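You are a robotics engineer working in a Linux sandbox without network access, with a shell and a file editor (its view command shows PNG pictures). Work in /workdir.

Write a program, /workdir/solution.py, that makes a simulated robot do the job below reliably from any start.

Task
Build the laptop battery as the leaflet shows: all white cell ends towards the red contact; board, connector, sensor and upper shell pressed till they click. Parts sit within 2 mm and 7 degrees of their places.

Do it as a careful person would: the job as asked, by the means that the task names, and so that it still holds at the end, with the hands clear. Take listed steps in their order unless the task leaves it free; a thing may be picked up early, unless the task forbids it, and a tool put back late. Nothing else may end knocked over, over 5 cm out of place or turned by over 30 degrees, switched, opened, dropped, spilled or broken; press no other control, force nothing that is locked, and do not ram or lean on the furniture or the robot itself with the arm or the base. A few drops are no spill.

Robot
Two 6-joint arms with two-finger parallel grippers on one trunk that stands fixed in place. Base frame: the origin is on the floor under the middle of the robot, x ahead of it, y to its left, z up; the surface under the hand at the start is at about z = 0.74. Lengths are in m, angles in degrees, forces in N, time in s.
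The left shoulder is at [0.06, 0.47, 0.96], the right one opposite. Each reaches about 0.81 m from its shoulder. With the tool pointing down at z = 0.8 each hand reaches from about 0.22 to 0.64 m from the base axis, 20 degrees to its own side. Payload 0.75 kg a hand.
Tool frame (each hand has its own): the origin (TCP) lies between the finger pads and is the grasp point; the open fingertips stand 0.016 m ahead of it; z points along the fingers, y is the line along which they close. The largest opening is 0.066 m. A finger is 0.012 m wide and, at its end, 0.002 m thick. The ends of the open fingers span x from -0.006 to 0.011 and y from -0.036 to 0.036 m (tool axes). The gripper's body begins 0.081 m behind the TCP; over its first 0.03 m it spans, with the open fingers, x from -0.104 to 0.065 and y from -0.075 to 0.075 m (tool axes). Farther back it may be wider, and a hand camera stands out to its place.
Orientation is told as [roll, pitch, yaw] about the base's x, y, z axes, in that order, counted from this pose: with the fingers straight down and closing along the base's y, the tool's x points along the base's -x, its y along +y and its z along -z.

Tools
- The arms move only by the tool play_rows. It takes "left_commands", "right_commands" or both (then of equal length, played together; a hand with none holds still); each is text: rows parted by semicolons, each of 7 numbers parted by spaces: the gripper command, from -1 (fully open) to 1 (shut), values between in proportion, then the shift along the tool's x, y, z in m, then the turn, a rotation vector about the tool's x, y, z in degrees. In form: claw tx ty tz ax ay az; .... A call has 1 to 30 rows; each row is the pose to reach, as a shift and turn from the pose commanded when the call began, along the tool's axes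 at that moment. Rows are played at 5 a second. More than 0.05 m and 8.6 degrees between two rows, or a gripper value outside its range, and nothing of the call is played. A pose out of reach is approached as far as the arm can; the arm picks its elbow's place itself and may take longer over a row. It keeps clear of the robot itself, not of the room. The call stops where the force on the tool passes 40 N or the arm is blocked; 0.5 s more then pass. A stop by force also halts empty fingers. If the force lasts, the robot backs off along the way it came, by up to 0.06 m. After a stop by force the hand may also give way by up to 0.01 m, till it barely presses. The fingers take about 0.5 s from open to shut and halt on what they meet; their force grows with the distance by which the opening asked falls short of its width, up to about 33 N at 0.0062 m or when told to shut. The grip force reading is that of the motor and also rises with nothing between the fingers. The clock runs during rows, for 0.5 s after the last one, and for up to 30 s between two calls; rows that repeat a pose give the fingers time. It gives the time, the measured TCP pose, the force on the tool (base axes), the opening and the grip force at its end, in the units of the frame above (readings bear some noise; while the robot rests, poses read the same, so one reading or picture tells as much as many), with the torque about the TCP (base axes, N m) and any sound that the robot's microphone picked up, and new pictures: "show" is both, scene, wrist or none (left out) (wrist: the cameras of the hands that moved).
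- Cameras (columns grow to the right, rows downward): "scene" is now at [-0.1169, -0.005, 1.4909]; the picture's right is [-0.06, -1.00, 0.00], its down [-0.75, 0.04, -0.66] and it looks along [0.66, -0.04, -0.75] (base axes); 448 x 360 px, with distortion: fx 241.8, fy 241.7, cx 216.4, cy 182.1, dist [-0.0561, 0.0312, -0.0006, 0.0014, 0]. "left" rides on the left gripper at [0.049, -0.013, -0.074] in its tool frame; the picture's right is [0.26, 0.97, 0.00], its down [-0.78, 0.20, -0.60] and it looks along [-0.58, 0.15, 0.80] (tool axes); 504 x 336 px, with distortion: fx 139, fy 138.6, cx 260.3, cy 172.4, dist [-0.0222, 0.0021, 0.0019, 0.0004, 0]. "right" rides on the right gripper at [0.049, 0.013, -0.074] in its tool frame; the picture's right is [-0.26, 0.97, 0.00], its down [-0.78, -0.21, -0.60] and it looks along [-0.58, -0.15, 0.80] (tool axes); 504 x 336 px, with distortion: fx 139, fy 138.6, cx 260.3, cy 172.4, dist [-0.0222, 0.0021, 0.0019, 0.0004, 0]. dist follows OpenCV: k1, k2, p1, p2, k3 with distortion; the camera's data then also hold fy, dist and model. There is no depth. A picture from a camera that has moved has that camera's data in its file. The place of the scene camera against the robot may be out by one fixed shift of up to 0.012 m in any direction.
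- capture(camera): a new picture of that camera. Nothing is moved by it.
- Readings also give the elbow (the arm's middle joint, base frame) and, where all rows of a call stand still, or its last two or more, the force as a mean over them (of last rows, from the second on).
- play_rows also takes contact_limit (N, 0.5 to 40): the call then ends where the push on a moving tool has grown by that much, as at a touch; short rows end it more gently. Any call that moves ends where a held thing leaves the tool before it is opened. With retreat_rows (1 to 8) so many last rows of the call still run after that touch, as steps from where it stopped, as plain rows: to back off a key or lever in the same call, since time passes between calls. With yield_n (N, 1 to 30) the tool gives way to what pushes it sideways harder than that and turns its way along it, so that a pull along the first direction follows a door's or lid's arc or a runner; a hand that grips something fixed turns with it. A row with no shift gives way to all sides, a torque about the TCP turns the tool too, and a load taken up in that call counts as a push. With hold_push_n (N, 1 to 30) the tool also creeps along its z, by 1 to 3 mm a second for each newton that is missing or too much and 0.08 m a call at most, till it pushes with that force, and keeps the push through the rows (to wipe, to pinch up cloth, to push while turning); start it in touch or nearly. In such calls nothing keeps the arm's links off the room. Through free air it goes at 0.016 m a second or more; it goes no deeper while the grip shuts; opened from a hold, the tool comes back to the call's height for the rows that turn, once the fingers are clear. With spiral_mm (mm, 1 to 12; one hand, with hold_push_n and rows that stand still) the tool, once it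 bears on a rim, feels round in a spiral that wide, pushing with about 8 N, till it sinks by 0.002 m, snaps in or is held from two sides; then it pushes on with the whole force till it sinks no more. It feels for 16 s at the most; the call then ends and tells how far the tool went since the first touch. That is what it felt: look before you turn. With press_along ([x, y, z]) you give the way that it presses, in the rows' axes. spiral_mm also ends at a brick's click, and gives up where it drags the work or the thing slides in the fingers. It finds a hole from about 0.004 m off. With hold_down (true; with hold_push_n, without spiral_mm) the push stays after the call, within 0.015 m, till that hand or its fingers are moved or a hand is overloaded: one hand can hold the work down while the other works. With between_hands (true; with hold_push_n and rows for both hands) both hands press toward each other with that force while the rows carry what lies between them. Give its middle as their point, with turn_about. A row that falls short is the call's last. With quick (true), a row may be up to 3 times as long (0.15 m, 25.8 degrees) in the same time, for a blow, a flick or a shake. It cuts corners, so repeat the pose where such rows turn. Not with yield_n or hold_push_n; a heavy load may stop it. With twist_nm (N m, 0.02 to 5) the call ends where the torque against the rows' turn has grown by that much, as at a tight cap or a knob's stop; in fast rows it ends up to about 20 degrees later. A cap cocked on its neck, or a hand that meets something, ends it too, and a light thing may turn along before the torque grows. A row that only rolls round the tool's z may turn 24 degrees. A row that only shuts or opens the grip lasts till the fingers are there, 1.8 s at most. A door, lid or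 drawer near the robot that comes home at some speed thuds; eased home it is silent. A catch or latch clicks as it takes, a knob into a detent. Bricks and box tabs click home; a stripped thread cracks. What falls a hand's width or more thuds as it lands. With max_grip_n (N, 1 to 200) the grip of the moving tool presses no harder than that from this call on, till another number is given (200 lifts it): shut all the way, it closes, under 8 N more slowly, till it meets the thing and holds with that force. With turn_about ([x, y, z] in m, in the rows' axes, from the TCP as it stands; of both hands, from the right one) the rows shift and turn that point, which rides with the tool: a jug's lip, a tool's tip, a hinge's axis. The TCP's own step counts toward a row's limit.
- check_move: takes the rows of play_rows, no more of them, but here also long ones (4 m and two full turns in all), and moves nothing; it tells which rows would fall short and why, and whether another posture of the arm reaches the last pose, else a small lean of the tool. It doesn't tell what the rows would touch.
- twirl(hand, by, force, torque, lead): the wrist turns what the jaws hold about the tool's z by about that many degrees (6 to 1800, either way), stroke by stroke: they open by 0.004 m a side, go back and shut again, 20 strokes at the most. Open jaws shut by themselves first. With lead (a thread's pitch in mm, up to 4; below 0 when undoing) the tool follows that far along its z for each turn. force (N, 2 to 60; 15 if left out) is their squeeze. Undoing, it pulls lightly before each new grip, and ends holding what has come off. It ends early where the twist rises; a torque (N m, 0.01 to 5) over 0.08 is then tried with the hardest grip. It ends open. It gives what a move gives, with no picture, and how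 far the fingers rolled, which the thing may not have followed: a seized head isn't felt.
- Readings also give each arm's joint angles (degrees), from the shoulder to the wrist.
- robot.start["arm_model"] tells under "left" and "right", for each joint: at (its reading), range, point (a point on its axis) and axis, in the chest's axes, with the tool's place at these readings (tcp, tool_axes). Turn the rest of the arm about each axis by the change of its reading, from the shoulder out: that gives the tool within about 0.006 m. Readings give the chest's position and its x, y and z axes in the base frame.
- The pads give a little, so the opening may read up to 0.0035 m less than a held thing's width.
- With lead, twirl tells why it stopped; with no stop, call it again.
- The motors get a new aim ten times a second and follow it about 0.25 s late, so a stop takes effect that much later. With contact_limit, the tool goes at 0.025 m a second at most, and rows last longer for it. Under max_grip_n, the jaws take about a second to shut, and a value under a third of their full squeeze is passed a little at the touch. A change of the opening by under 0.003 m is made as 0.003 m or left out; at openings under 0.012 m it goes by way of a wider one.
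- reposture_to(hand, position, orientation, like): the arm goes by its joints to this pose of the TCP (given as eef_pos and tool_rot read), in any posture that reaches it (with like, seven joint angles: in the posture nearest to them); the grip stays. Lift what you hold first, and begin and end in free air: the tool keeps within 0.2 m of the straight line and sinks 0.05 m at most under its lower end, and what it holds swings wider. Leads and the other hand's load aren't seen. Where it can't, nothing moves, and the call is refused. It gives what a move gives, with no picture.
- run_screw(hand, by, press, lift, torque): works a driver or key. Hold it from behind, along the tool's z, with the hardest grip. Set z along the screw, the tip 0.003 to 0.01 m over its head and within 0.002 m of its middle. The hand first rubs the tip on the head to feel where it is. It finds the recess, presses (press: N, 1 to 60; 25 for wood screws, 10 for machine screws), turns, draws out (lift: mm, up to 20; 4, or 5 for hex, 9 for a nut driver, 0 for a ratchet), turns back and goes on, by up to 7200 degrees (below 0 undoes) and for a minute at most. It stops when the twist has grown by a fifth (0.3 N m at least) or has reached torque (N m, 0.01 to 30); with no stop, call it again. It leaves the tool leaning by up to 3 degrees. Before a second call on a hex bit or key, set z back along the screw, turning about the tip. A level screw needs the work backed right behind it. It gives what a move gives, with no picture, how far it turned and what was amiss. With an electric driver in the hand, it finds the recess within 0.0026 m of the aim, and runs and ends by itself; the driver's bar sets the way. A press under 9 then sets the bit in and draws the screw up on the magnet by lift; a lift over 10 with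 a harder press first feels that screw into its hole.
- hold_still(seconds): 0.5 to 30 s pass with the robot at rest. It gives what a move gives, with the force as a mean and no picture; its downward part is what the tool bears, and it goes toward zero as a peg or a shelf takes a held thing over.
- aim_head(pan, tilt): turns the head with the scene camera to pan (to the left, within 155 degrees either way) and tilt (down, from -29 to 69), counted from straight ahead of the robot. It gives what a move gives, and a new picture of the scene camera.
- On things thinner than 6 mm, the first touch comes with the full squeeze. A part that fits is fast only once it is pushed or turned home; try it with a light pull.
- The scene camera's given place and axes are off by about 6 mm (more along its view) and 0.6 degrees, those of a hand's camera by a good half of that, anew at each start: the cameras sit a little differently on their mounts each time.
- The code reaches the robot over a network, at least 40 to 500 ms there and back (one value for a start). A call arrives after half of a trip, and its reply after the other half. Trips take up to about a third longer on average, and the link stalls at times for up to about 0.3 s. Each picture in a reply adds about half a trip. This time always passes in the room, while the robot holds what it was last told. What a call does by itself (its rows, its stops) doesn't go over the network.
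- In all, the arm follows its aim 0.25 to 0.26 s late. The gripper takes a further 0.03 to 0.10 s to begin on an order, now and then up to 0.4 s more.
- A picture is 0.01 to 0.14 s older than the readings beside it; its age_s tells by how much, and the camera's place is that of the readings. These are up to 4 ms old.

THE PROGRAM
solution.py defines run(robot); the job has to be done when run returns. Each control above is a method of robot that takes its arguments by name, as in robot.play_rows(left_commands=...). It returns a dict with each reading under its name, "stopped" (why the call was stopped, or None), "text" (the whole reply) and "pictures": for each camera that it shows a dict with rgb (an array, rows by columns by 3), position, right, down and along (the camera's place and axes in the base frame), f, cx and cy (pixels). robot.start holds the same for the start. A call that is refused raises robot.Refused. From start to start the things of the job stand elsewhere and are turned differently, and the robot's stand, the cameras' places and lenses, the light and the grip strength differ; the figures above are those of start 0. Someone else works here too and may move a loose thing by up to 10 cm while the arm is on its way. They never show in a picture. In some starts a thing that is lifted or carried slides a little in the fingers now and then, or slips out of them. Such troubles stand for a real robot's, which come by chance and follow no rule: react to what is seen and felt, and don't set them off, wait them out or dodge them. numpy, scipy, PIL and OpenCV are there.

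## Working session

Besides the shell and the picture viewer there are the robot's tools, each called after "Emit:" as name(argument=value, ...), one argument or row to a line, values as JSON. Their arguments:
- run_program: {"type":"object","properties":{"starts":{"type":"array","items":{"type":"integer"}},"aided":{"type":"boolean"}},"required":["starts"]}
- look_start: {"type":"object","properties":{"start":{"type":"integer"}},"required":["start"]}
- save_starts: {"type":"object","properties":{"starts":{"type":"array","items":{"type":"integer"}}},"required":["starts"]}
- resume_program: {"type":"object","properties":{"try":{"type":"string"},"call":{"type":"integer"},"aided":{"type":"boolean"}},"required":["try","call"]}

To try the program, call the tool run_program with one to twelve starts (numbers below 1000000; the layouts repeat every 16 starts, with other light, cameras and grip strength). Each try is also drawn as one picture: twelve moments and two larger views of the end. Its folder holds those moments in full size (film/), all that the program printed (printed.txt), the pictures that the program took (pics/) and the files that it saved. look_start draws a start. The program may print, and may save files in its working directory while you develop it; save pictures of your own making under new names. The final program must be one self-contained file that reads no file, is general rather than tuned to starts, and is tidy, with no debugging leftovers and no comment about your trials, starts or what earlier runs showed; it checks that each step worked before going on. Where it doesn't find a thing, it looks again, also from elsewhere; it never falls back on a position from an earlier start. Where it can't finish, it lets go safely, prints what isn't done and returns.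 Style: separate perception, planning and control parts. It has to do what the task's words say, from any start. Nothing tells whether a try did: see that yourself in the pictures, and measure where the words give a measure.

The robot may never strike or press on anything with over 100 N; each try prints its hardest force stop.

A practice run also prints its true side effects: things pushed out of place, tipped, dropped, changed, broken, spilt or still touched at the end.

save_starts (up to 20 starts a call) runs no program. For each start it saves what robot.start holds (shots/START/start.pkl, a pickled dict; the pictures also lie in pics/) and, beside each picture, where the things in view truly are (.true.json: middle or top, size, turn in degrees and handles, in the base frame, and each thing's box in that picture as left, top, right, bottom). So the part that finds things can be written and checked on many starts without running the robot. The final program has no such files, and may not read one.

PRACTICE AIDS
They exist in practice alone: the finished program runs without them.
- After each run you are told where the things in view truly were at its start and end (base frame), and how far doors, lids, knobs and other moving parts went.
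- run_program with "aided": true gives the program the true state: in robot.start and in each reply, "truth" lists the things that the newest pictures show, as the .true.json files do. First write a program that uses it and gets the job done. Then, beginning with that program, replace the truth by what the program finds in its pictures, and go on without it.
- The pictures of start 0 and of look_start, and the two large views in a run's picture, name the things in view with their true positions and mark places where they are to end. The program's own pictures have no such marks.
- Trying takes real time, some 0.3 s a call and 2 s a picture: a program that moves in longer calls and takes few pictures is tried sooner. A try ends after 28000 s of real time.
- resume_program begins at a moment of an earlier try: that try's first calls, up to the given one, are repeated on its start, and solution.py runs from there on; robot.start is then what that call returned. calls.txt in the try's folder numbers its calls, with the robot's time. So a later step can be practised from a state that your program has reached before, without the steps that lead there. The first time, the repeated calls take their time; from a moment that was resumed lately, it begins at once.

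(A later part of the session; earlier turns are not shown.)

Emit:
run_program(
  starts=[184,186,188,189,191,192,193,196,197,211,226,235],
  aided=true,
)

```text
start 184: the program ran to its end; ended at 1654 s after 787 calls; force stops 0; side effects: none; picture: runs/029_start184/film.png
truly, at the start (base frame, m): minus contact middle [0.424, -0.252, 0.755], turned -87.0 degrees; bridge contact middle [0.426, -0.299, 0.755], turned -87.0 degrees; bridge contact middle [0.49, -0.248, 0.755], turned -87.0 degrees; plus contact middle [0.492, -0.296, 0.755], turned -87.0 degrees; battery cell middle [0.335, 0.21, 0.755], turned 6.0 degrees; battery cell middle [0.311, -0.014, 0.749], turned 157.0 degrees; battery cell middle [0.465, 0.104, 0.749], turned 180.0 degrees; battery cell middle [0.338, 0.115, 0.754], turned 70.0 degrees; battery cell middle [0.287, 0.07, 0.749], turned 110.0 degrees; battery cell middle [0.623, 0.219, 0.749], turned 1.0 degrees; control board middle [0.31, -0.278, 0.743], turned 168.0 degrees; connector middle [0.328, -0.145, 0.743], turned -117.0 degrees; heat sensor middle [0.619, -0.172, 0.743], turned -116.0 degrees; upper battery shell middle [0.566, -0.02, 0.747], turned 90.0 degrees; lower battery shell middle [0.448, -0.04, 0.746], turned -90.0 degrees; cell rest middle [0.448, 0.17, 0.745], turned -90.0 degrees
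truly, at the end (base frame, m): minus contact middle [0.444, 0.066, 0.751], turned 90.0 degrees; bridge contact middle [0.444, -0.004, 0.751], turned 90.0 degrees; bridge contact middle [0.444, -0.075, 0.751], turned 89.0 degrees; plus contact middle [0.444, -0.145, 0.751], turned -90.0 degrees; battery cell middle [0.433, 0.031, 0.751], turned -90.0 degrees; battery cell middle [0.455, -0.039, 0.751], turned -90.0 degrees; battery cell middle [0.433, -0.039, 0.751], turned -90.0 degrees; battery cell middle [0.455, 0.031, 0.751], turned -90.0 degrees; battery cell middle [0.455, -0.11, 0.751], turned -90.0 degrees; battery cell middle [0.433, -0.11, 0.751], turned -90.0 degrees; control board middle [0.47, 0.011, 0.751], turned 90.0 degrees; connector middle [0.47, -0.095, 0.754], turned 90.0 degrees; heat sensor middle [0.47, -0.131, 0.751], turned 90.0 degrees; upper battery shell middle [0.448, -0.04, 0.756], turned -90.0 degrees; red lead middle [0.352, -0.385, 0.742]; white tray middle [0.418, 0.35, 0.757], turned -90.0 degrees
The battery is built.

start 186: the program ran to its end; ended at 1595 s after 883 calls; force stops 1, the hardest at 40 N; side effects: none; picture: runs/029_start186/film.png
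truly, at the start (base frame, m): minus contact middle [0.412, -0.136, 0.755], turned -92.0 degrees; bridge contact middle [0.41, -0.184, 0.755], turned -92.0 degrees; plus contact middle [0.476, -0.186, 0.755], turned -92.0 degrees; battery cell middle [0.376, 0.098, 0.749], turned 21.0 degrees; battery cell middle [0.438, 0.27, 0.755], turned 90.0 degrees; battery cell middle [0.436, -0.035, 0.749], turned 94.0 degrees; battery cell middle [0.388, 0.153, 0.749], turned -167.0 degrees; battery cell middle [0.326, 0.247, 0.749], turned 51.0 degrees; battery cell middle [0.411, 0.194, 0.749], turned 174.0 degrees; control board middle [0.339, -0.1, 0.743], turned -86.0 degrees; connector middle [0.351, -0.009, 0.743], turned -1.0 degrees; heat sensor middle [0.361, 0.041, 0.743], turned -45.0 degrees; upper battery shell middle [0.63, 0.049, 0.747], turned -88.0 degrees; red lead middle [0.402, -0.285, 0.742]; contact rest middle [0.503, -0.163, 0.745], turned -92.0 degrees; wide red plug middle [0.5, -0.26, 0.744], turned -90.0 degrees
truly, at the end (base frame, m): connector middle [0.519, 0.005, 0.754], turned 89.0 degrees; upper battery shell middle [0.498, 0.06, 0.756], turned -90.0 degrees; yellow lead middle [0.402, -0.405, 0.742]; red lead middle [0.402, -0.285, 0.742]; blue lead middle [0.402, -0.525, 0.742]; white tray middle [0.468, 0.45, 0.757], turned -90.0 degrees; wide yellow plug middle [0.5, -0.38, 0.744], turned -90.0 degrees; slim red plug middle [0.5, -0.31, 0.744], turned -90.0 degrees; cell rest middle [0.498, 0.27, 0.745], turned -90.0 degrees; wide red plug middle [0.5, -0.26, 0.744], turned -90.0 degrees; wide blue plug middle [0.5, -0.5, 0.744], turned -90.0 degrees; slim blue plug middle [0.5, -0.55, 0.744], turned -90.0 degrees; contact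 rest middle [0.503, -0.164, 0.745], turned -92.0 degrees; white phone middle [0.653, -0.342, 0.816], turned -90.0 degrees; pink phone middle [0.653, -0.424, 0.816], turned -90.0 degrees; swab tube middle [0.648, 0.375, 0.78], turned -90.0 degrees
The battery is built.

start 188: the program ran to its end; ended at 1322 s after 588 calls; force stops 0; side effects: none; picture: runs/029_start188/film.png
truly, at the start (base frame, m): minus contact middle [0.34, -0.241, 0.755], turned -81.0 degrees; bridge contact middle [0.348, -0.289, 0.755], turned -81.0 degrees; bridge contact middle [0.405, -0.231, 0.755], turned -81.0 degrees; plus contact middle [0.413, -0.278, 0.755], turned -81.0 degrees; battery cell middle [0.297, -0.008, 0.749], turned 89.0 degrees; battery cell middle [0.274, 0.142, 0.749], turned -80.0 degrees; battery cell middle [0.329, 0.069, 0.749], turned -151.0 degrees; battery cell middle [0.673, 0.179, 0.749], turned -157.0 degrees; battery cell middle [0.508, 0.17, 0.755], turned -90.0 degrees; battery cell middle [0.453, 0.116, 0.755], turned 118.0 degrees; control board middle [0.359, -0.041, 0.743], turned 111.0 degrees; connector middle [0.342, -0.195, 0.747], turned 46.0 degrees; heat sensor middle [0.596, -0.219, 0.743], turned 26.0 degrees; upper battery shell middle [0.566, -0.026, 0.747], turned -101.0 degrees; contact rest middle [0.435, -0.25, 0.745], turned -81.0 degrees; lower battery shell middle [0.448, -0.04, 0.746], turned -90.0 degrees
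truly, at the end (base frame, m): bridge contact middle [0.443, -0.075, 0.751], turned 89.0 degrees; plus contact middle [0.444, -0.146, 0.751], turned -90.0 degrees; battery cell middle [0.455, -0.11, 0.751], turned -90.0 degrees; battery cell middle [0.432, -0.11, 0.751], turned -90.0 degrees; battery cell middle [0.432, -0.04, 0.751], turned -90.0 degrees; heat sensor middle [0.47, -0.131, 0.751], turned 89.0 degrees; upper battery shell middle [0.448, -0.04, 0.756], turned -90.0 degrees; red lead middle [0.352, -0.385, 0.742]; white tray middle [0.418, 0.35, 0.757], turned -90.0 degrees; yellow lead middle [0.352, -0.505, 0.742]; wide red plug middle [0.45, -0.36, 0.744], turned -90.0 degrees; slim red plug middle [0.45, -0.41, 0.744], turned -90.0 degrees; wide yellow plug middle [0.45, -0.48, 0.744], turned -90.0 degrees; contact rest middle [0.435, -0.251, 0.745], turned -80.0 degrees; slim yellow plug middle [0.45, -0.53, 0.744], turned -90.0 degrees; blue lead middle [0.352, -0.625, 0.742]
The battery is built.

start 189: the program ran to its end; ended at 1256 s after 660 calls; force stops 0; side effects: none; picture: runs/029_start189/film.png
truly, at the start (base frame, m): minus contact middle [0.392, -0.208, 0.755], turned -102.0 degrees; bridge contact middle [0.382, -0.255, 0.755], turned -102.0 degrees; bridge contact middle [0.456, -0.221, 0.755], turned -102.0 degrees; plus contact middle [0.447, -0.268, 0.755], turned -102.0 degrees; battery cell middle [0.308, 0.223, 0.749], turned -148.0 degrees; battery cell middle [0.409, 0.126, 0.755], turned -28.0 degrees; battery cell middle [0.31, -0.064, 0.749], turned 128.0 degrees; battery cell middle [0.374, -0.003, 0.749], turned 101.0 degrees; battery cell middle [0.585, 0.098, 0.749], turned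 179.0 degrees; battery cell middle [0.305, 0.039, 0.749], turned 136.0 degrees; control board middle [0.535, -0.208, 0.749], turned 127.0 degrees; connector middle [0.611, -0.255, 0.748], turned 47.0 degrees; heat sensor middle [0.384, -0.074, 0.743], turned -68.0 degrees; upper battery shell middle [0.563, -0.04, 0.747], turned -90.0 degrees; lower battery shell middle [0.448, -0.04, 0.746], turned -90.0 degrees; cell rest middle [0.448, 0.17, 0.745], turned -90.0 degrees
truly, at the end (base frame, m): minus contact middle [0.443, 0.066, 0.751], turned 90.0 degrees; bridge contact middle [0.443, -0.075, 0.751], turned 90.0 degrees; bridge contact middle [0.443, -0.005, 0.751], turned 91.0 degrees; plus contact middle [0.444, -0.145, 0.751], turned -90.0 degrees; battery cell middle [0.455, -0.04, 0.751], turned -90.0 degrees; battery cell middle [0.432, 0.029, 0.751], turned -90.0 degrees; battery cell middle [0.455, -0.11, 0.751], turned -90.0 degrees; battery cell middle [0.433, -0.11, 0.751], turned -90.0 degrees; battery cell middle [0.432, -0.04, 0.751], turned -90.0 degrees; battery cell middle [0.454, 0.03, 0.751], turned -90.0 degrees; control board middle [0.469, 0.011, 0.751], turned 90.0 degrees; connector middle [0.47, -0.095, 0.754], turned 90.0 degrees; heat sensor middle [0.47, -0.131, 0.751], turned 90.0 degrees; upper battery shell middle [0.448, -0.04, 0.756], turned -90.0 degrees; red lead middle [0.352, -0.385, 0.742]; yellow lead middle [0.352, -0.505, 0.742]
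The battery is built.

start 191: the program ran to its end; ended at 1211 s after 619 calls; force stops 0; side effects: none; picture: runs/029_start191/film.png
truly, at the start (base frame, m): minus contact middle [0.338, -0.13, 0.755], turned -88.0 degrees; bridge contact middle [0.34, -0.178, 0.755], turned -88.0 degrees; bridge contact middle [0.404, -0.127, 0.755], turned -88.0 degrees; plus contact middle [0.406, -0.175, 0.755], turned -88.0 degrees; battery cell middle [0.613, 0.224, 0.749], turned -93.0 degrees; battery cell middle [0.348, 0.014, 0.749], turned -37.0 degrees; battery cell middle [0.593, 0.313, 0.749], turned -45.0 degrees; battery cell middle [0.339, 0.125, 0.749], turned -105.0 degrees; battery cell middle [0.451, 0.232, 0.755], turned 39.0 degrees; battery cell middle [0.508, 0.284, 0.755], turned 99.0 degrees; control board middle [0.481, -0.281, 0.746], turned -103.0 degrees; connector middle [0.283, -0.025, 0.743], turned 5.0 degrees; heat sensor middle [0.345, -0.061, 0.743], turned 100.0 degrees; upper battery shell middle [0.554, 0.06, 0.747], turned 93.0 degrees; contact rest middle [0.431, -0.15, 0.745], turned -88.0 degrees; cell rest middle [0.409, 0.268, 0.745], turned -81.0 degrees
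truly, at the end (base frame, m): connector middle [0.47, 0.005, 0.754], turned 91.0 degrees; upper battery shell middle [0.448, 0.06, 0.756], turned -90.0 degrees; yellow lead middle [0.352, -0.405, 0.742]; red lead middle [0.352, -0.285, 0.742]; white tray middle [0.418, 0.45, 0.757], turned -90.0 degrees; blue lead middle [0.352, -0.525, 0.742]; cell rest middle [0.409, 0.268, 0.745], turned -81.0 degrees; wide yellow plug middle [0.451, -0.38, 0.744], turned -90.0 degrees; slim yellow plug middle [0.45, -0.43, 0.744], turned -90.0 degrees; slim red plug middle [0.45, -0.31, 0.744], turned -90.0 degrees; wide blue plug middle [0.451, -0.5, 0.744], turned -90.0 degrees; wide red plug middle [0.45, -0.26, 0.744], turned -90.0 degrees; slim blue plug middle [0.45, -0.55, 0.744], turned -90.0 degrees; pink phone middle [0.603, -0.424, 0.816], turned -90.0 degrees; white phone middle [0.603, -0.342, 0.816], turned -90.0 degrees; contact rest middle [0.431, -0.15, 0.745], turned -87.0 degrees
The battery is built.

start 192: the program ran to its end; ended at 2353 s after 1038 calls; force stops 0; side effects: none; picture: runs/029_start192/film.png
truly, at the start (base frame, m): minus contact middle [0.356, -0.234, 0.755], turned -92.0 degrees; bridge contact middle [0.354, -0.282, 0.755], turned -92.0 degrees; bridge contact middle [0.422, -0.237, 0.755], turned -92.0 degrees; plus contact middle [0.42, -0.285, 0.755], turned -92.0 degrees; battery cell middle [0.294, 0.165, 0.749], turned -115.0 degrees; battery cell middle [0.346, -0.05, 0.749], turned 151.0 degrees; battery cell middle [0.45, 0.186, 0.755], turned 93.0 degrees; battery cell middle [0.659, 0.078, 0.749], turned -94.0 degrees; battery cell middle [0.324, 0.027, 0.749], turned 70.0 degrees;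 battery cell middle [0.614, 0.177, 0.752], turned -45.0 degrees; control board middle [0.363, -0.311, 0.749], turned -174.0 degrees; connector middle [0.298, -0.125, 0.743], turned -122.0 degrees; heat sensor middle [0.658, -0.178, 0.743], turned 39.0 degrees; upper battery shell middle [0.581, -0.06, 0.747], turned -84.0 degrees; contact rest middle [0.447, -0.261, 0.745], turned -92.0 degrees; red lead middle [0.352, -0.385, 0.742]
truly, at the end (base frame, m): minus contact middle [0.444, 0.065, 0.751], turned 90.0 degrees; battery cell middle [0.455, -0.039, 0.751], turned -90.0 degrees; battery cell middle [0.455, 0.031, 0.751], turned -90.0 degrees; control board middle [0.47, 0.011, 0.751], turned 90.0 degrees; connector middle [0.469, -0.095, 0.754], turned 91.0 degrees; upper battery shell middle [0.434, -0.049, 0.768], turned -90.0 degrees; cell rest middle [0.472, 0.168, 0.745], turned -89.0 degrees; lower battery shell middle [0.448, -0.04, 0.746], turned -90.0 degrees; swab tube middle [0.598, 0.275, 0.78], turned -90.0 degrees; red lead middle [0.352, -0.385, 0.742]; white tray middle [0.418, 0.35, 0.757], turned -90.0 degrees; dust brush middle [0.598, 0.35, 0.782], turned -90.0 degrees; yellow lead middle [0.352, -0.505, 0.742]; wide red plug middle [0.451, -0.36, 0.744], turned -90.0 degrees; slim red plug middle [0.45, -0.41, 0.744], turned -90.0 degrees; wide yellow plug middle [0.451, -0.48, 0.744], turned -90.0 degrees
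out of time

start 193: the program ran to its end; ended at 1386 s after 733 calls; force stops 0; side effects: none; picture: runs/029_start193/film.png
truly, at the start (base frame, m): minus contact middle [0.383, -0.114, 0.755], turned -97.0 degrees; bridge contact middle [0.378, -0.162, 0.755], turned -97.0 degrees; bridge contact middle [0.449, -0.122, 0.755], turned -97.0 degrees; plus contact middle [0.443, -0.169, 0.755], turned -97.0 degrees; battery cell middle [0.362, 0.009, 0.749], turned -24.0 degrees; battery cell middle [0.348, 0.262, 0.755], turned -88.0 degrees; battery cell middle [0.652, 0.174, 0.749], turned -104.0 degrees; battery cell middle [0.342, 0.123, 0.749], turned 15.0 degrees; battery cell middle [0.28, 0.186, 0.749], turned -87.0 degrees; battery cell middle [0.3, 0.281, 0.749], turned 85.0 degrees; control board middle [0.592, -0.121, 0.749], turned -30.0 degrees; connector middle [0.3, -0.188, 0.743], turned -46.0 degrees; heat sensor middle [0.283, 0.004, 0.743], turned -120.0 degrees; upper battery shell middle [0.563, 0.052, 0.747], turned -93.0 degrees; lower battery shell middle [0.448, 0.06, 0.746], turned -90.0 degrees; cell rest middle [0.449, 0.256, 0.745], turned -89.0 degrees
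truly, at the end (base frame, m): upper battery shell middle [0.448, 0.06, 0.756], turned -90.0 degrees; yellow lead middle [0.352, -0.405, 0.742]; red lead middle [0.352, -0.285, 0.742]; white tray middle [0.418, 0.45, 0.757], turned -90.0 degrees; wide yellow plug middle [0.45, -0.38, 0.744], turned -90.0 degrees; blue lead middle [0.352, -0.525, 0.742]; slim yellow plug middle [0.45, -0.43, 0.744], turned -90.0 degrees; slim red plug middle [0.45, -0.31, 0.744], turned -90.0 degrees; wide red plug middle [0.45, -0.26, 0.744], turned -90.0 degrees; wide blue plug middle [0.45, -0.5, 0.744], turned -90.0 degrees; cell rest middle [0.449, 0.256, 0.745], turned -89.0 degrees; slim blue plug middle [0.45, -0.55, 0.744], turned -90.0 degrees; white phone middle [0.603, -0.342, 0.816], turned -90.0 degrees; pink phone middle [0.603, -0.424, 0.816], turned -90.0 degrees; swab tube middle [0.598, 0.375, 0.78], turned -90.0 degrees; dust brush middle [0.598, 0.45, 0.782], turned -90.0 degrees
The battery is built.

start 196: the program ran to its end; ended at 1139 s after 605 calls; force stops 0; side effects: none; picture: runs/029_start196/film.png
truly, at the start (base frame, m): minus contact middle [0.382, -0.047, 0.755], turned -88.0 degrees; bridge contact middle [0.384, -0.095, 0.755], turned -88.0 degrees; bridge contact middle [0.448, -0.045, 0.755], turned -88.0 degrees; plus contact middle [0.45, -0.093, 0.755], turned -88.0 degrees; battery cell middle [0.61, 0.256, 0.749], turned 149.0 degrees; battery cell middle [0.278, 0.34, 0.749], turned 63.0 degrees; battery cell middle [0.358, 0.288, 0.749], turned -180.0 degrees; battery cell middle [0.595, 0.343, 0.749], turned 56.0 degrees; battery cell middle [0.583, 0.048, 0.749], turned -107.0 degrees; battery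 cell middle [0.605, 0.174, 0.749], turned 164.0 degrees; control board middle [0.501, -0.174, 0.743], turned 22.0 degrees; connector middle [0.396, 0.191, 0.743], turned -84.0 degrees; heat sensor middle [0.452, -0.016, 0.749], turned 162.0 degrees; upper battery shell middle [0.316, 0.14, 0.747], turned 78.0 degrees; cell rest middle [0.448, 0.37, 0.745], turned -90.0 degrees; lower battery shell middle [0.448, 0.16, 0.746], turned -90.0 degrees
truly, at the end (base frame, m): connector middle [0.469, 0.105, 0.754], turned 91.0 degrees; upper battery shell middle [0.448, 0.16, 0.756], turned -90.0 degrees; blue lead middle [0.352, -0.425, 0.742]; yellow lead middle [0.352, -0.305, 0.742]; cell rest middle [0.448, 0.37, 0.745], turned -90.0 degrees; wide blue plug middle [0.45, -0.4, 0.744], turned -90.0 degrees; slim blue plug middle [0.45, -0.45, 0.744], turned -90.0 degrees; slim yellow plug middle [0.45, -0.33, 0.744], turned -90.0 degrees; wide yellow plug middle [0.45, -0.28, 0.744], turned -90.0 degrees; white tray middle [0.418, 0.55, 0.757], turned -90.0 degrees; red lead middle [0.352, -0.185, 0.742]; black phone middle [0.603, -0.406, 0.816], turned -90.0 degrees; slim red plug middle [0.45, -0.21, 0.744], turned -90.0 degrees; pink phone middle [0.603, -0.324, 0.816], turned -90.0 degrees; green phone middle [0.603, -0.488, 0.816], turned -90.0 degrees; lower battery shell middle [0.448, 0.16, 0.746], turned -90.0 degrees
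The battery is built.

start 197: the program ran to its end; ended at 1393 s after 698 calls; force stops 0; side effects: none; picture: runs/029_start197/film.png
truly, at the start (base frame, m): minus contact middle [0.361, -0.184, 0.755], turned -91.0 degrees; bridge contact middle [0.36, -0.232, 0.755], turned -91.0 degrees; bridge contact middle [0.427, -0.185, 0.755], turned -91.0 degrees; plus contact middle [0.426, -0.233, 0.755], turned -91.0 degrees; battery cell middle [0.462, 0.156, 0.749], turned 174.0 degrees; battery cell middle [0.303, 0.125, 0.749], turned -135.0 degrees; battery cell middle [0.638, 0.151, 0.749], turned -122.0 degrees; battery cell middle [0.468, 0.22, 0.755], turned -90.0 degrees; battery cell middle [0.324, 0.024, 0.749], turned 117.0 degrees; battery cell middle [0.658, 0.283, 0.749], turned 115.0 degrees; control board middle [0.344, -0.068, 0.743], turned 135.0 degrees; connector middle [0.322, -0.261, 0.748], turned 171.0 degrees; heat sensor middle [0.393, -0.142, 0.743], turned 67.0 degrees; upper battery shell middle [0.565, -0.016, 0.747], turned -74.0 degrees; contact rest middle [0.452, -0.209, 0.745], turned -91.0 degrees; wide red plug middle [0.45, -0.31, 0.744], turned -90.0 degrees
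truly, at the end (base frame, m): upper battery shell middle [0.448, 0.01, 0.756], turned -90.0 degrees; red lead middle [0.352, -0.335, 0.742]; yellow lead middle [0.352, -0.455, 0.742]; white tray middle [0.418, 0.4, 0.757], turned -90.0 degrees; slim red plug middle [0.45, -0.36, 0.744], turned -90.0 degrees; wide yellow plug middle [0.45, -0.43, 0.744], turned -90.0 degrees; wide red plug middle [0.45, -0.31, 0.744], turned -90.0 degrees; slim yellow plug middle [0.45, -0.48, 0.744], turned -90.0 degrees; blue lead middle [0.352, -0.575, 0.742]; cell rest middle [0.448, 0.22, 0.745], turned -90.0 degrees; wide blue plug middle [0.45, -0.55, 0.744], turned -90.0 degrees; white phone middle [0.603, -0.392, 0.816], turned -90.0 degrees; contact rest middle [0.452, -0.209, 0.745], turned -91.0 degrees; pink phone middle [0.603, -0.474, 0.816], turned -90.0 degrees; slim blue plug middle [0.45, -0.6, 0.744], turned -90.0 degrees; swab tube middle [0.598, 0.325, 0.78], turned -90.0 degrees
The battery is built.

start 211: the program ran to its end; ended at 1348 s after 711 calls; force stops 0; side effects: none; picture: runs/029_start211/film.png
truly, at the start (base frame, m): minus contact middle [0.373, -0.139, 0.755], turned -83.0 degrees; bridge contact middle [0.379, -0.187, 0.755], turned -83.0 degrees; bridge contact middle [0.439, -0.131, 0.755], turned -83.0 degrees; plus contact middle [0.444, -0.179, 0.755], turned -83.0 degrees; battery cell middle [0.288, 0.158, 0.749], turned 178.0 degrees; battery cell middle [0.287, 0.2, 0.749], turned -171.0 degrees; battery cell middle [0.364, 0.16, 0.749], turned -99.0 degrees; battery cell middle [0.301, 0.098, 0.749], turned -38.0 degrees; battery cell middle [0.353, -0.004, 0.749], turned 69.0 degrees; battery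 cell middle [0.591, 0.201, 0.749], turned 49.0 degrees; control board middle [0.638, -0.129, 0.743], turned -87.0 degrees; connector middle [0.291, -0.022, 0.743], turned -45.0 degrees; heat sensor middle [0.311, -0.214, 0.743], turned -175.0 degrees; upper battery shell middle [0.578, 0.053, 0.747], turned -93.0 degrees; contact rest middle [0.467, -0.152, 0.745], turned -83.0 degrees; red lead middle [0.352, -0.285, 0.742]
truly, at the end (base frame, m): connector middle [0.469, 0.006, 0.755], turned 90.0 degrees; upper battery shell middle [0.448, 0.06, 0.756], turned -90.0 degrees; yellow lead middle [0.352, -0.405, 0.742]; red lead middle [0.352, -0.285, 0.742]; white tray middle [0.418, 0.45, 0.757], turned -90.0 degrees; blue lead middle [0.352, -0.525, 0.742]; wide yellow plug middle [0.45, -0.38, 0.744], turned -90.0 degrees; slim yellow plug middle [0.45, -0.43, 0.744], turned -90.0 degrees; slim red plug middle [0.45, -0.31, 0.744], turned -90.0 degrees; cell rest middle [0.448, 0.27, 0.745], turned -90.0 degrees; wide red plug middle [0.45, -0.26, 0.744], turned -90.0 degrees; wide blue plug middle [0.45, -0.5, 0.744], turned -90.0 degrees; slim blue plug middle [0.45, -0.55, 0.744], turned -90.0 degrees; white phone middle [0.603, -0.342, 0.816], turned -90.0 degrees; pink phone middle [0.603, -0.424, 0.816], turned -90.0 degrees; swab tube middle [0.598, 0.375, 0.78], turned -90.0 degrees
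The battery is built.

start 226: the program ran to its end; ended at 1433 s after 703 calls; force stops 0; side effects: none; picture: runs/029_start226/film.png
truly, at the start (base frame, m): minus contact middle [0.328, -0.295, 0.755], turned -89.0 degrees; bridge contact middle [0.329, -0.343, 0.755], turned -89.0 degrees; bridge contact middle [0.394, -0.294, 0.755], turned -89.0 degrees; plus contact middle [0.395, -0.342, 0.755], turned -89.0 degrees; battery cell middle [0.394, 0.054, 0.749], turned 179.0 degrees; battery cell middle [0.282, 0.135, 0.749], turned -77.0 degrees; battery cell middle [0.361, -0.065, 0.749], turned -135.0 degrees; battery cell middle [0.628, -0.053, 0.749], turned -88.0 degrees; battery cell middle [0.34, -0.167, 0.749], turned 152.0 degrees; battery cell middle [0.666, 0.144, 0.749], turned 115.0 degrees; control board middle [0.528, -0.418, 0.743], turned 120.0 degrees; connector middle [0.631, -0.214, 0.743], turned -105.0 degrees; heat sensor middle [0.304, -0.048, 0.743], turned 49.0 degrees; upper battery shell middle [0.533, -0.071, 0.747], turned -86.0 degrees; cell rest middle [0.467, 0.124, 0.745], turned -91.0 degrees; lower battery shell middle [0.448, -0.09, 0.746], turned -90.0 degrees
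truly, at the end (base frame, m): minus contact middle [0.443, 0.015, 0.751], turned 90.0 degrees; battery cell middle [0.432, -0.16, 0.751], turned -90.0 degrees; connector middle [0.469, -0.146, 0.755], turned 91.0 degrees; upper battery shell middle [0.448, -0.09, 0.756], turned -90.0 degrees; red lead middle [0.352, -0.435, 0.742]; contact rest middle [0.421, -0.317, 0.745], turned -88.0 degrees; white tray middle [0.418, 0.3, 0.757], turned -90.0 degrees; wide red plug middle [0.45, -0.41, 0.744], turned -90.0 degrees; slim red plug middle [0.45, -0.46, 0.744], turned -90.0 degrees; yellow lead middle [0.352, -0.555, 0.742]; wide yellow plug middle [0.45, -0.53, 0.744], turned -90.0 degrees; slim yellow plug middle [0.45, -0.58, 0.744], turned -90.0 degrees; screen spray middle [0.598, 0.375, 0.796], turned -90.0 degrees; white phone middle [0.603, -0.492, 0.816], turned -90.0 degrees; dust brush middle [0.598, 0.3, 0.782], turned -90.0 degrees; blue lead middle [0.352, -0.675, 0.742]
The battery is built.

start 235: the program ran to its end; ended at 1717 s after 810 calls; force stops 0; side effects: none; picture: runs/029_start235/film.png
truly, at the start (base frame, m): minus contact middle [0.405, -0.115, 0.755], turned -98.0 degrees; bridge contact middle [0.399, -0.162, 0.755], turned -98.0 degrees; bridge contact middle [0.471, -0.124, 0.755], turned -98.0 degrees; plus contact middle [0.464, -0.171, 0.755], turned -98.0 degrees; battery cell middle [0.355, 0.105, 0.749], turned 2.0 degrees; battery cell middle [0.644, 0.218, 0.752], turned 153.0 degrees; battery cell middle [0.437, 0.101, 0.749], turned -84.0 degrees; battery cell middle [0.331, 0.295, 0.749], turned 178.0 degrees; battery cell middle [0.4, -0.01, 0.749], turned 124.0 degrees; battery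 cell middle [0.71, 0.329, 0.749], turned 96.0 degrees; control board middle [0.645, -0.131, 0.747], turned -139.0 degrees; connector middle [0.423, 0.174, 0.743], turned 65.0 degrees; heat sensor middle [0.355, -0.279, 0.743], turned -1.0 degrees; upper battery shell middle [0.592, 0.062, 0.747], turned -92.0 degrees; contact rest middle [0.493, -0.151, 0.745], turned -98.0 degrees; red lead middle [0.402, -0.285, 0.742]
truly, at the end (base frame, m): connector middle [0.519, 0.005, 0.755], turned 89.0 degrees; upper battery shell middle [0.498, 0.06, 0.756], turned -90.0 degrees; yellow lead middle [0.402, -0.405, 0.742]; red lead middle [0.422, -0.289, 0.742]; blue lead middle [0.402, -0.525, 0.742]; white tray middle [0.468, 0.45, 0.757], turned -90.0 degrees; wide yellow plug middle [0.5, -0.38, 0.744], turned -90.0 degrees; slim red plug middle [0.504, -0.311, 0.744], turned -81.0 degrees; cell rest middle [0.498, 0.27, 0.745], turned -90.0 degrees; wide blue plug middle [0.5, -0.5, 0.744], turned -90.0 degrees; wide red plug middle [0.535, -0.263, 0.744], turned -87.0 degrees; slim blue plug middle [0.5, -0.55, 0.744], turned -90.0 degrees; contact rest middle [0.493, -0.152, 0.745], turned -98.0 degrees; white phone middle [0.653, -0.342, 0.816], turned -90.0 degrees; pink phone middle [0.653, -0.424, 0.816], turned -90.0 degrees; swab tube middle [0.648, 0.375, 0.78], turned -90.0 degrees
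The battery is built.
```

```bash
cd /workdir; sed -n '/STEP 13/,$p' runs/029_start192/log.txt | cut -c1-200 | head -150
```

```text
[685 1450] === STEP 13 upper battery shell cpu 172
[685 1450] plan upper battery shell 5.4 (right,False) [580.6 -60.5 748.6]
[686 1455]   window 59 shown 1.00
[686 1455]  fit 317 lying upper battery shell agr 0.41 len 542 [2.3 0.4 3.1 -2.0 -0.2 -0.2] share 0.58 [0.0 -212.4]
[686 1455]    truth lying err [-0.1 -2.1 4.7] tool [-1.2 -0.3 -5.0] start off 3.8 tilt 0 
[686 1455]   window 58 shown 1.00
[686 1455]  fit 318 lying upper battery shell agr 0.44 len 535 [2.8 1.6 0.9 -3.2 -0.9 -0.4] share 0.58 [0.0 -213.3]
[686 1455]    truth lying err [0.4 -0.9 1.4] tool [-0.7 0.3 -1.5] start off 3.5 tilt 0 
[686 1455]   window 129 shown 1.00
[686 1455]  fit 319 lying upper battery shell agr 0.16 len 852 [7.6 -7.1 -0.4 -0.2 0.1 0.5] share -1.51 [0.0 0.0]
[686 1455]    truth lying err [11.4 -84.4 0.1] tool [-83.7 4.4 -15.0] start off 77.4 tilt 0 UNSEEN
[686 1455]   window 105 shown 1.00
[686 1455]  fit 320 lying upper battery shell agr 0.16 len 737 [6.0 5.1 0.1 -0.1 -0.1 2.7] share -0.94 [0.0 -0.1]
[686 1455]    truth lying err [7.8 -47.2 0.6] tool [-46.9 3.8 -8.9] start off 52.4 tilt 0 UNSEEN
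[686 1455]   window 101 shown 1.00
[686 1455]  fit 321 lying upper battery shell agr 0.17 len 675 [6.1 -10.7 0.5 0.6 0.1 6.8] share -0.76 [0.0 -4.2]
[686 1455]    truth lying err [5.7 -38.1 1.0] tool [-37.7 2.6 -7.7] start off 27.5 tilt 0 UNSEEN
[686 1455]   window 57 shown 0.92
[686 1455]  fit 322 lying upper battery shell agr 0.24 len 402 [8.9 -4.1 1.0 -0.9 0.6 -5.5] share 0.16 [0.0 -135.4]
[686 1455]    truth lying err [4.4 18.2 1.5] tool [17.8 5.9 1.6] start off 22.8 tilt 0 UNSEEN
[686 1455]  fit 323 lying upper battery shell agr 0.10 len 308 [2.5 -5.8 -0.1 0.1 -0.0 2.9] share 0.03 [0.0 -120.0]
[686 1455]    truth lying err [-4.1 41.5 0.4] tool [41.1 -0.7 6.9] start off 47.8 tilt 0 UNSEEN
[686 1455]  fit 324 lying upper battery shell agr 0.18 len 174 [-5.3 13.6 0.3 -0.4 -0.2 0.2] share -0.46 [0.0 -120.0]
[686 1455]    truth lying err [-14.0 85.8 0.8] tool [85.5 -6.9 14.4] start off 72.7 tilt 0 UNSEEN
[687 1459]   window 57 shown 1.00
[687 1459]  fit 325 lying upper battery shell agr 0.44 len 1147 [-0.3 0.3 -1.2 -3.9 0.1 0.1] share 0.63 [0.0]
[687 1459]    truth lying err [0.1 -0.6 0.2] tool [-0.6 0.0 -0.3] start off 1.7 tilt 0 
[687 1459]   window 57 shown 1.00
[687 1459]  fit 326 lying upper battery shell agr 0.44 len 1147 [-0.3 0.3 -0.2 -3.9 0.1 0.1] share 0.63 [0.0]
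[687 1459]    truth lying err [0.1 -0.7 0.3] tool [-0.6 0.1 -0.4] start off 1.1 tilt 0 
[694 1470] at the grasp right [0.9 0.4 3.8]
[695 1472] gap 56.8 of 56.0
[695 1472] TROUBLE the fingers have not got the upper battery shell
[697 1476] plan upper battery shell 6.0 (right,False) [583.1 -58.7 747.3]
[699 1484]   window 93 shown 1.00
[699 1484]  fit 327 lying upper battery shell agr 0.40 len 525 [20.0 12.6 -3.3 0.0 -0.1 -13.9] share 0.12 [0.0]
[699 1484]    truth lying err [1.1 0.9 -3.1] tool [0.3 -1.2 3.2] start off 22.2 tilt 180 
[699 1484]   window 89 shown 1.00
[699 1484]  fit 328 lying upper battery shell agr 0.40 len 533 [20.4 10.8 -0.9 -0.2 0.2 -13.6] share 0.15 [0.0]
[699 1484]    truth lying err [1.5 -0.9 -0.4] tool [1.0 -1.4 0.0] start off 22.2 tilt 180 
[699 1484]   window 125 shown 1.00
[699 1484]  fit 329 lying upper battery shell agr 0.19 len 874 [1.9 -1.2 2.1 0.7 0.3 -13.7] share -0.90 [0.0]
[699 1484]    truth lying err [-11.1 -87.7 2.6] tool [80.5 18.5 -31.6] start off 87.4 tilt 180 UNSEEN
[699 1484]   window 83 shown 1.00
[699 1484]  fit 330 lying upper battery shell agr 0.17 len 945 [11.7 17.3 4.6 2.2 0.3 -14.1] share -0.09 [0.0]
[699 1484]    truth lying err [-3.3 -44.2 5.1] tool [39.5 7.0 -19.5] start off 63.3 tilt 180 UNSEEN
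[699 1484]   window 86 shown 1.00
[699 1484]  fit 331 lying upper battery shell agr 0.13 len 926 [11.0 -7.6 -1.1 -0.6 -0.2 -14.0] share -0.13 [0.0]
[699 1484]    truth lying err [-5.9 -44.2 -0.6] tool [41.2 9.6 -14.1] start off 40.3 tilt 180 UNSEEN
[699 1484]   window 89 shown 1.00
[699 1484]  fit 332 lying upper battery shell agr 0.16 len 512 [22.6 -11.9 -1.0 -0.7 -0.1 -13.3] share 0.06 [0.0]
[699 1484]    truth lying err [1.7 1.3 -0.5] tool [-0.9 -1.9 0.9] start off 24.7 tilt 180 UNSEEN
[699 1484]   window 68 shown 1.00
[699 1484]  fit 333 lying upper battery shell agr 0.09 len 350 [-10.6 6.5 -0.2 0.2 0.5 -19.6] share -0.29 [0.0]
[699 1484]    truth lying err [-33.3 44.7 0.3] tool [-44.4 29.5 16.2] start off 44.4 tilt 180 UNSEEN
[699 1484]   window 65 shown 1.00
[699 1484]  fit 334 lying upper battery shell agr 0.10 len 342 [-7.7 -13.0 -1.2 1.3 0.8 -19.5] share -0.16 [0.0]
[699 1484]    truth lying err [-32.4 50.1 -0.7] tool [-49.1 28.1 18.9] start off 67.8 tilt 180 UNSEEN
[700 1488]   window 76 shown 1.00
[700 1488]  fit 335 lying upper battery shell agr 0.38 len 1242 [-0.5 0.3 -4.0 -2.0 0.9 -0.0] share -0.03 [0.0]
[700 1488]    truth lying err [1.0 -0.5 -4.4] tool [1.8 -1.1 4.0] start off 1.8 tilt 180 
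[700 1488]   window 74 shown 1.00
[700 1488]  fit 336 lying upper battery shell agr 0.36 len 1254 [-0.2 0.7 -3.2 -0.9 0.8 -0.2] share -0.05 [0.0]
[700 1488]    truth lying err [1.3 -0.1 -2.7] tool [0.9 -1.3 2.6] start off 1.8 tilt 180 
[707 1498] at the grasp right [-1.0 1.0 -0.9]
[709 1502] gap 54.8 of 56.0
[710 1503]   window 73 shown 1.00
[710 1503]  fit 337 held upper battery shell agr 0.39 len 746 [-4.0 -0.2 -0.1 -0.7 -0.1 -0.3] share 0.23 [0.0]
[710 1503]    truth held err [0.8 1.6 -3.2] tool [-0.4 -0.4 3.6] start off 5.4 tilt 179 
[710 1503] plan upper battery shell 2.5 (right,False) [610.8 -42.4 775.8]
[711 1507]  fit 338 shell right agr 0.34 len 1308 [-0.8 0.6 0.1 0.1 -0.1 -0.1]
[711 1507]   window 65 shown 1.00
[711 1507]  fit 339 held upper battery shell agr 0.30 len 747 [0.0 -0.1 -0.3 -0.1 0.0 -0.0] share 0.42 [0.0]
[711 1507]    truth held err [0.8 0.1 -1.1] tool [0.3 -0.8 1.1] start off 1.5 tilt 179 
[720 1521] lid hover [2.1 1.5 9.0 2.4 1.4 13.4 1.9 1.3 13.7 2.2 1.3 18.1]
[721 1523] lid corner [2.3 1.8 8.2 2.3 1.7 14.2 2.1 1.7 13.0 2.1 1.6 18.9]
[722 1524] lid drawn [3.1 3.6 8.0 6.6 3.5 14.8 3.0 2.6 12.2 6.4 2.5 19.0]
[723 1526] lid edge [3.5 3.6 8.2 7.4 3.5 12.6 3.3 2.6 12.7 7.3 2.5 17.1]
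[724 1528] lid folded [4.3 3.3 9.0 5.2 3.3 11.6 4.3 3.1 9.8 5.2 3.1 12.4]
[725 1529]  fit 340 shell right agr 0.31 len 1375 [0.1 0.2 0.8 -0.1 0.5 0.1]
[725 1529]   window 70 shown 1.00
[725 1529]  fit 341 held upper battery shell agr 0.30 len 762 [0.4 -0.1 -0.9 3.9 1.2 -0.0] share 0.60 [0.0]
[725 1529]    truth held err [0.7 -0.0 -7.1] tool [2.5 -0.4 6.7] start off 6.6 tilt 174 UNSEEN
[725 1529] lid seen [4.3 2.4 7.9 8.5 2.3 4.1 4.0 1.4 12.6 8.3 1.3 8.9]
[725 1529] lid pressed [4.3 2.4 7.9 8.5 2.3 4.1 4.0 1.4 12.6 8.3 1.3 8.9]
[731 1538] lid hover [1.0 1.1 6.7 1.7 1.0 11.0 0.8 0.8 11.0 1.5 0.8 15.3]
[732 1540] lid corner [1.9 1.3 6.1 1.6 1.2 11.2 1.7 1.3 10.7 1.4 1.2 15.8]
[733 1542] lid drawn [3.3 2.8 6.5 5.5 2.7 12.4 3.1 2.1 11.0 5.3 2.1 16.9]
[734 1543] lid edge [3.5 2.7 6.6 6.1 2.7 10.1 3.3 2.0 11.3 5.9 2.0 14.8]
[735 1545] lid folded [4.0 2.0 8.7 3.0 2.0 10.8 3.9 2.2 10.2 3.0 2.2 12.2]
[736 1547]  fit 342 shell right agr 0.31 len 1273 [-0.3 0.4 0.9 0.5 0.0 0.2]
[736 1547]   window 74 shown 1.00
[736 1547]  fit 343 held upper battery shell agr 0.33 len 763 [-0.1 -0.2 -1.3 1.0 1.0 -0.3] share 0.64 [0.0]
[736 1547]    truth held err [0.4 0.5 -6.6] tool [2.0 -0.6 6.3] start off 6.7 tilt 177 
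[736 1547] lid seen [3.8 1.1 9.9 1.7 1.1 7.4 3.7 1.7 12.4 1.6 1.6 9.9]
[736 1547] lid pressed [3.8 1.1 9.9 1.7 1.1 7.4 3.7 1.7 12.4 1.6 1.6 9.9]
[742 1556] lid hover [-2.2 -3.4 3.0 -2.3 -3.5 5.5 -2.3 -3.5 7.0 -2.5 -3.5 9.4]
[743 1557] lid corner [0.2 -2.1 2.2 0.1 -2.2 4.7 0.1 -2.2 6.1 -0.0 -2.2 8.6]
[744 1559] lid drawn [2.5 1.2 2.3 4.8 1.1 6.3 2.4 0.6 6.2 4.6 0.5 10.3]
[745 1560] lid edge [3.5 1.8 2.4 5.2 1.8 3.6 3.4 1.3 6.6 5.1 1.3 7.9]
[746 1562] lid folded [2.2 2.2 -0.7 0.5 2.2 -0.6 2.2 2.6 -0.2 0.5 2.6 -0.1]
[747 1564]  fit 344 shell right agr 0.37 len 1286 [-0.6 0.3 0.3 0.7 -0.1 0.0]
[747 1564]  fit 345 held upper battery shell agr 0.18 len 654 [1.1 -0.1 -0.9 2.3 -1.4 -1.7] share 0.47 [0.0]
[747 1564]    truth held err [-0.9 -0.2 -12.5] tool [4.9 0.2 11.5] start off 14.9 tilt 174 UNSEEN
[747 1564] lid seen [1.5 0.4 -3.3 -4.3 0.2 1.9 1.4 1.7 0.2 -4.4 1.6 5.4]
[747 1564] lid pressed [1.5 0.4 -3.3 -4.3 0.2 1.9 1.4 1.7 0.2 -4.4 1.6 5.4]
[751 1571]  fit 346 shell right agr 0.50 len 717 [1.3 -0.4 1.1 0.4 -1.1 -0.5]
[754 1580] creep [2.1 -1.1 3.7]
[755 1582] creep [2.2 -0.5 5.4]
[756 1583]  fit 347 shell right agr 0.45 len 539 [0.0 0.0 0.2 -0.4 0.3 -0.6]
[758 1592]  fit 348 shell right agr 0.09 len 1545 [-2.5 -1.3 -0.2 0.9 -2.4 -0.3]
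[759 1596]  fit 349 shell right agr 0.36 len 490 [-0.2 0.1 -0.5 -0.2 -0.1 -0.3]
[759 1596]   window 87 shown 1.00
[759 1596]  fit 350 lying upper battery shell agr 0.32 len 2480 [-4.9 -1.0 5.7 -2.0 -6.0 0.0] share 0.60 [0.0]
[759 1596]    truth lying err [1.1 -1.0 -5.8] tool [-3.7 -1.1 4.5] start off 13.0 tilt 173 
[759 1596]   window 96 shown 1.00
[759 1596]  fit 351 lying upper battery shell agr 0.26 len 3183 [-4.6 6.7 5.1 0.1 -5.9 0.2] share 0.42 [0.0]
[759 1596]    truth lying err [1.4 -68.3 -6.4] tool [-52.2 -34.6 -28.0] start off 76.1 tilt 173 UNSEEN
[759 1596]   window 77 shown 1.00
[759 1596]  fit 352 lying upper battery shell agr 0.29 len 2974 [-4.7 6.0 5.3 -0.3 -6.1 0.1] share 0.51 [0.0]
[759 1596]    truth lying err [1.3 -44.0 -6.2] tool [-34.7 -22.5 -16.2] start off 51.7 tilt 173 UNSEEN
[759 1596]   window 84 shown 1.00
[759 1596]  fit 353 lying upper battery shell agr 0.29 len 2711 [-4.8 5.0 5.5 -0.6 -6.3 0.1] share 0.58 [0.0]
[759 1596]    truth lying err [1.2 -20.0 -6.0] tool [-17.4 -10.6 -4.6] start off 28.2 tilt 173 UNSEEN
[759 1596]   window 89 shown 1.00
[759 1596]  fit 354 lying upper battery shell agr 0.30 len 2247 [-4.9 -9.9 5.0 -0.3 -5.9 0.1] share 0.66 [0.0]
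[759 1596]    truth lying err [1.1 15.1 -6.5] tool [7.5 6.7 13.0] start off 28.2 tilt 173 UNSEEN
[759 1596]   window 91 shown 1.00
[759 1596]  fit 355 lying upper battery shell agr 0.31 len 1740 [-4.9 -5.7 4.8 -0.3 -5.8 0.0] share 0.70 [0.0]
[759 1596]    truth lying err [1.1 44.3 -6.7] tool [28.3 21.2 27.6] start off 51.7 tilt 173 
[759 1596]   window 90 shown 1.00
[759 1596]  fit 356 lying upper battery shell agr 0.30 len 1351 [-4.8 -4.2 4.5 -0.6 -5.4 -0.0] share 0.75 [0.0]
[759 1596]    truth lying err [1.2 70.8 -7.0] tool [47.1 34.3 40.9] start off 76.1 tilt 173 
[759 1596] review upper battery shell [-5.1 -0.9 11.7 -4.7 -1.0 3.7] True
[759 1596] plan upper battery shell 1.0 (right,False) [445.1 -39.0 764.2]
[761 1611]   window 51 shown 1.00
[761 1611]  fit 357 lying upper battery shell agr 0.42 len 897 [-0.1 2.7 1.5 0.1 -1.2 0.2] share 0.54 [0.0]
[761 1611]    truth lying err [1.1 1.7 -4.3] tool [-1.9 -0.6 4.3] start off 6.0 tilt 173 
[761 1611]  fit 358 lying upper battery shell agr 0.32 len 1018 [0.6 11.4 1.7 -0.4 4.4 -0.1] share 0.09 [0.0]
[761 1611]    truth lying err [1.8 -64.6 -4.1] tool [64.4 -1.4 6.8] start off 76.2 tilt 173 
[761 1611]   window 57 shown 0.77
[761 1611]  fit 359 lying upper battery shell agr 0.31 len 1122 [0.7 11.4 1.4 -0.5 4.0 -0.0] share 0.41 [0.0]
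[761 1611]    truth lying err [1.8 -39.6 -4.4] tool [39.4 -1.4 6.1] start off 51.3 tilt 173 
[761 1611]   window 56 shown 1.00
[761 1611]  fit 360 lying upper battery shell agr 0.32 len 1135 [0.7 11.6 1.3 -0.3 4.3 -0.0] share 0.53 [0.0]
[761 1611]    truth lying err [1.8 -14.4 -4.4] tool [14.2 -1.4 5.2] start off 26.6 tilt 173 
[761 1611]   window 51 shown 1.00
[761 1611]  fit 361 lying upper battery shell agr 0.43 len 888 [0.2 -20.2 0.5 0.0 -3.6 0.2] share 0.55 [0.0]
[761 1611]    truth lying err [1.3 3.8 -5.3] tool [-4.0 -0.8 5.2] start off 24.7 tilt 173 
[761 1611]   window 60 shown 1.00
```

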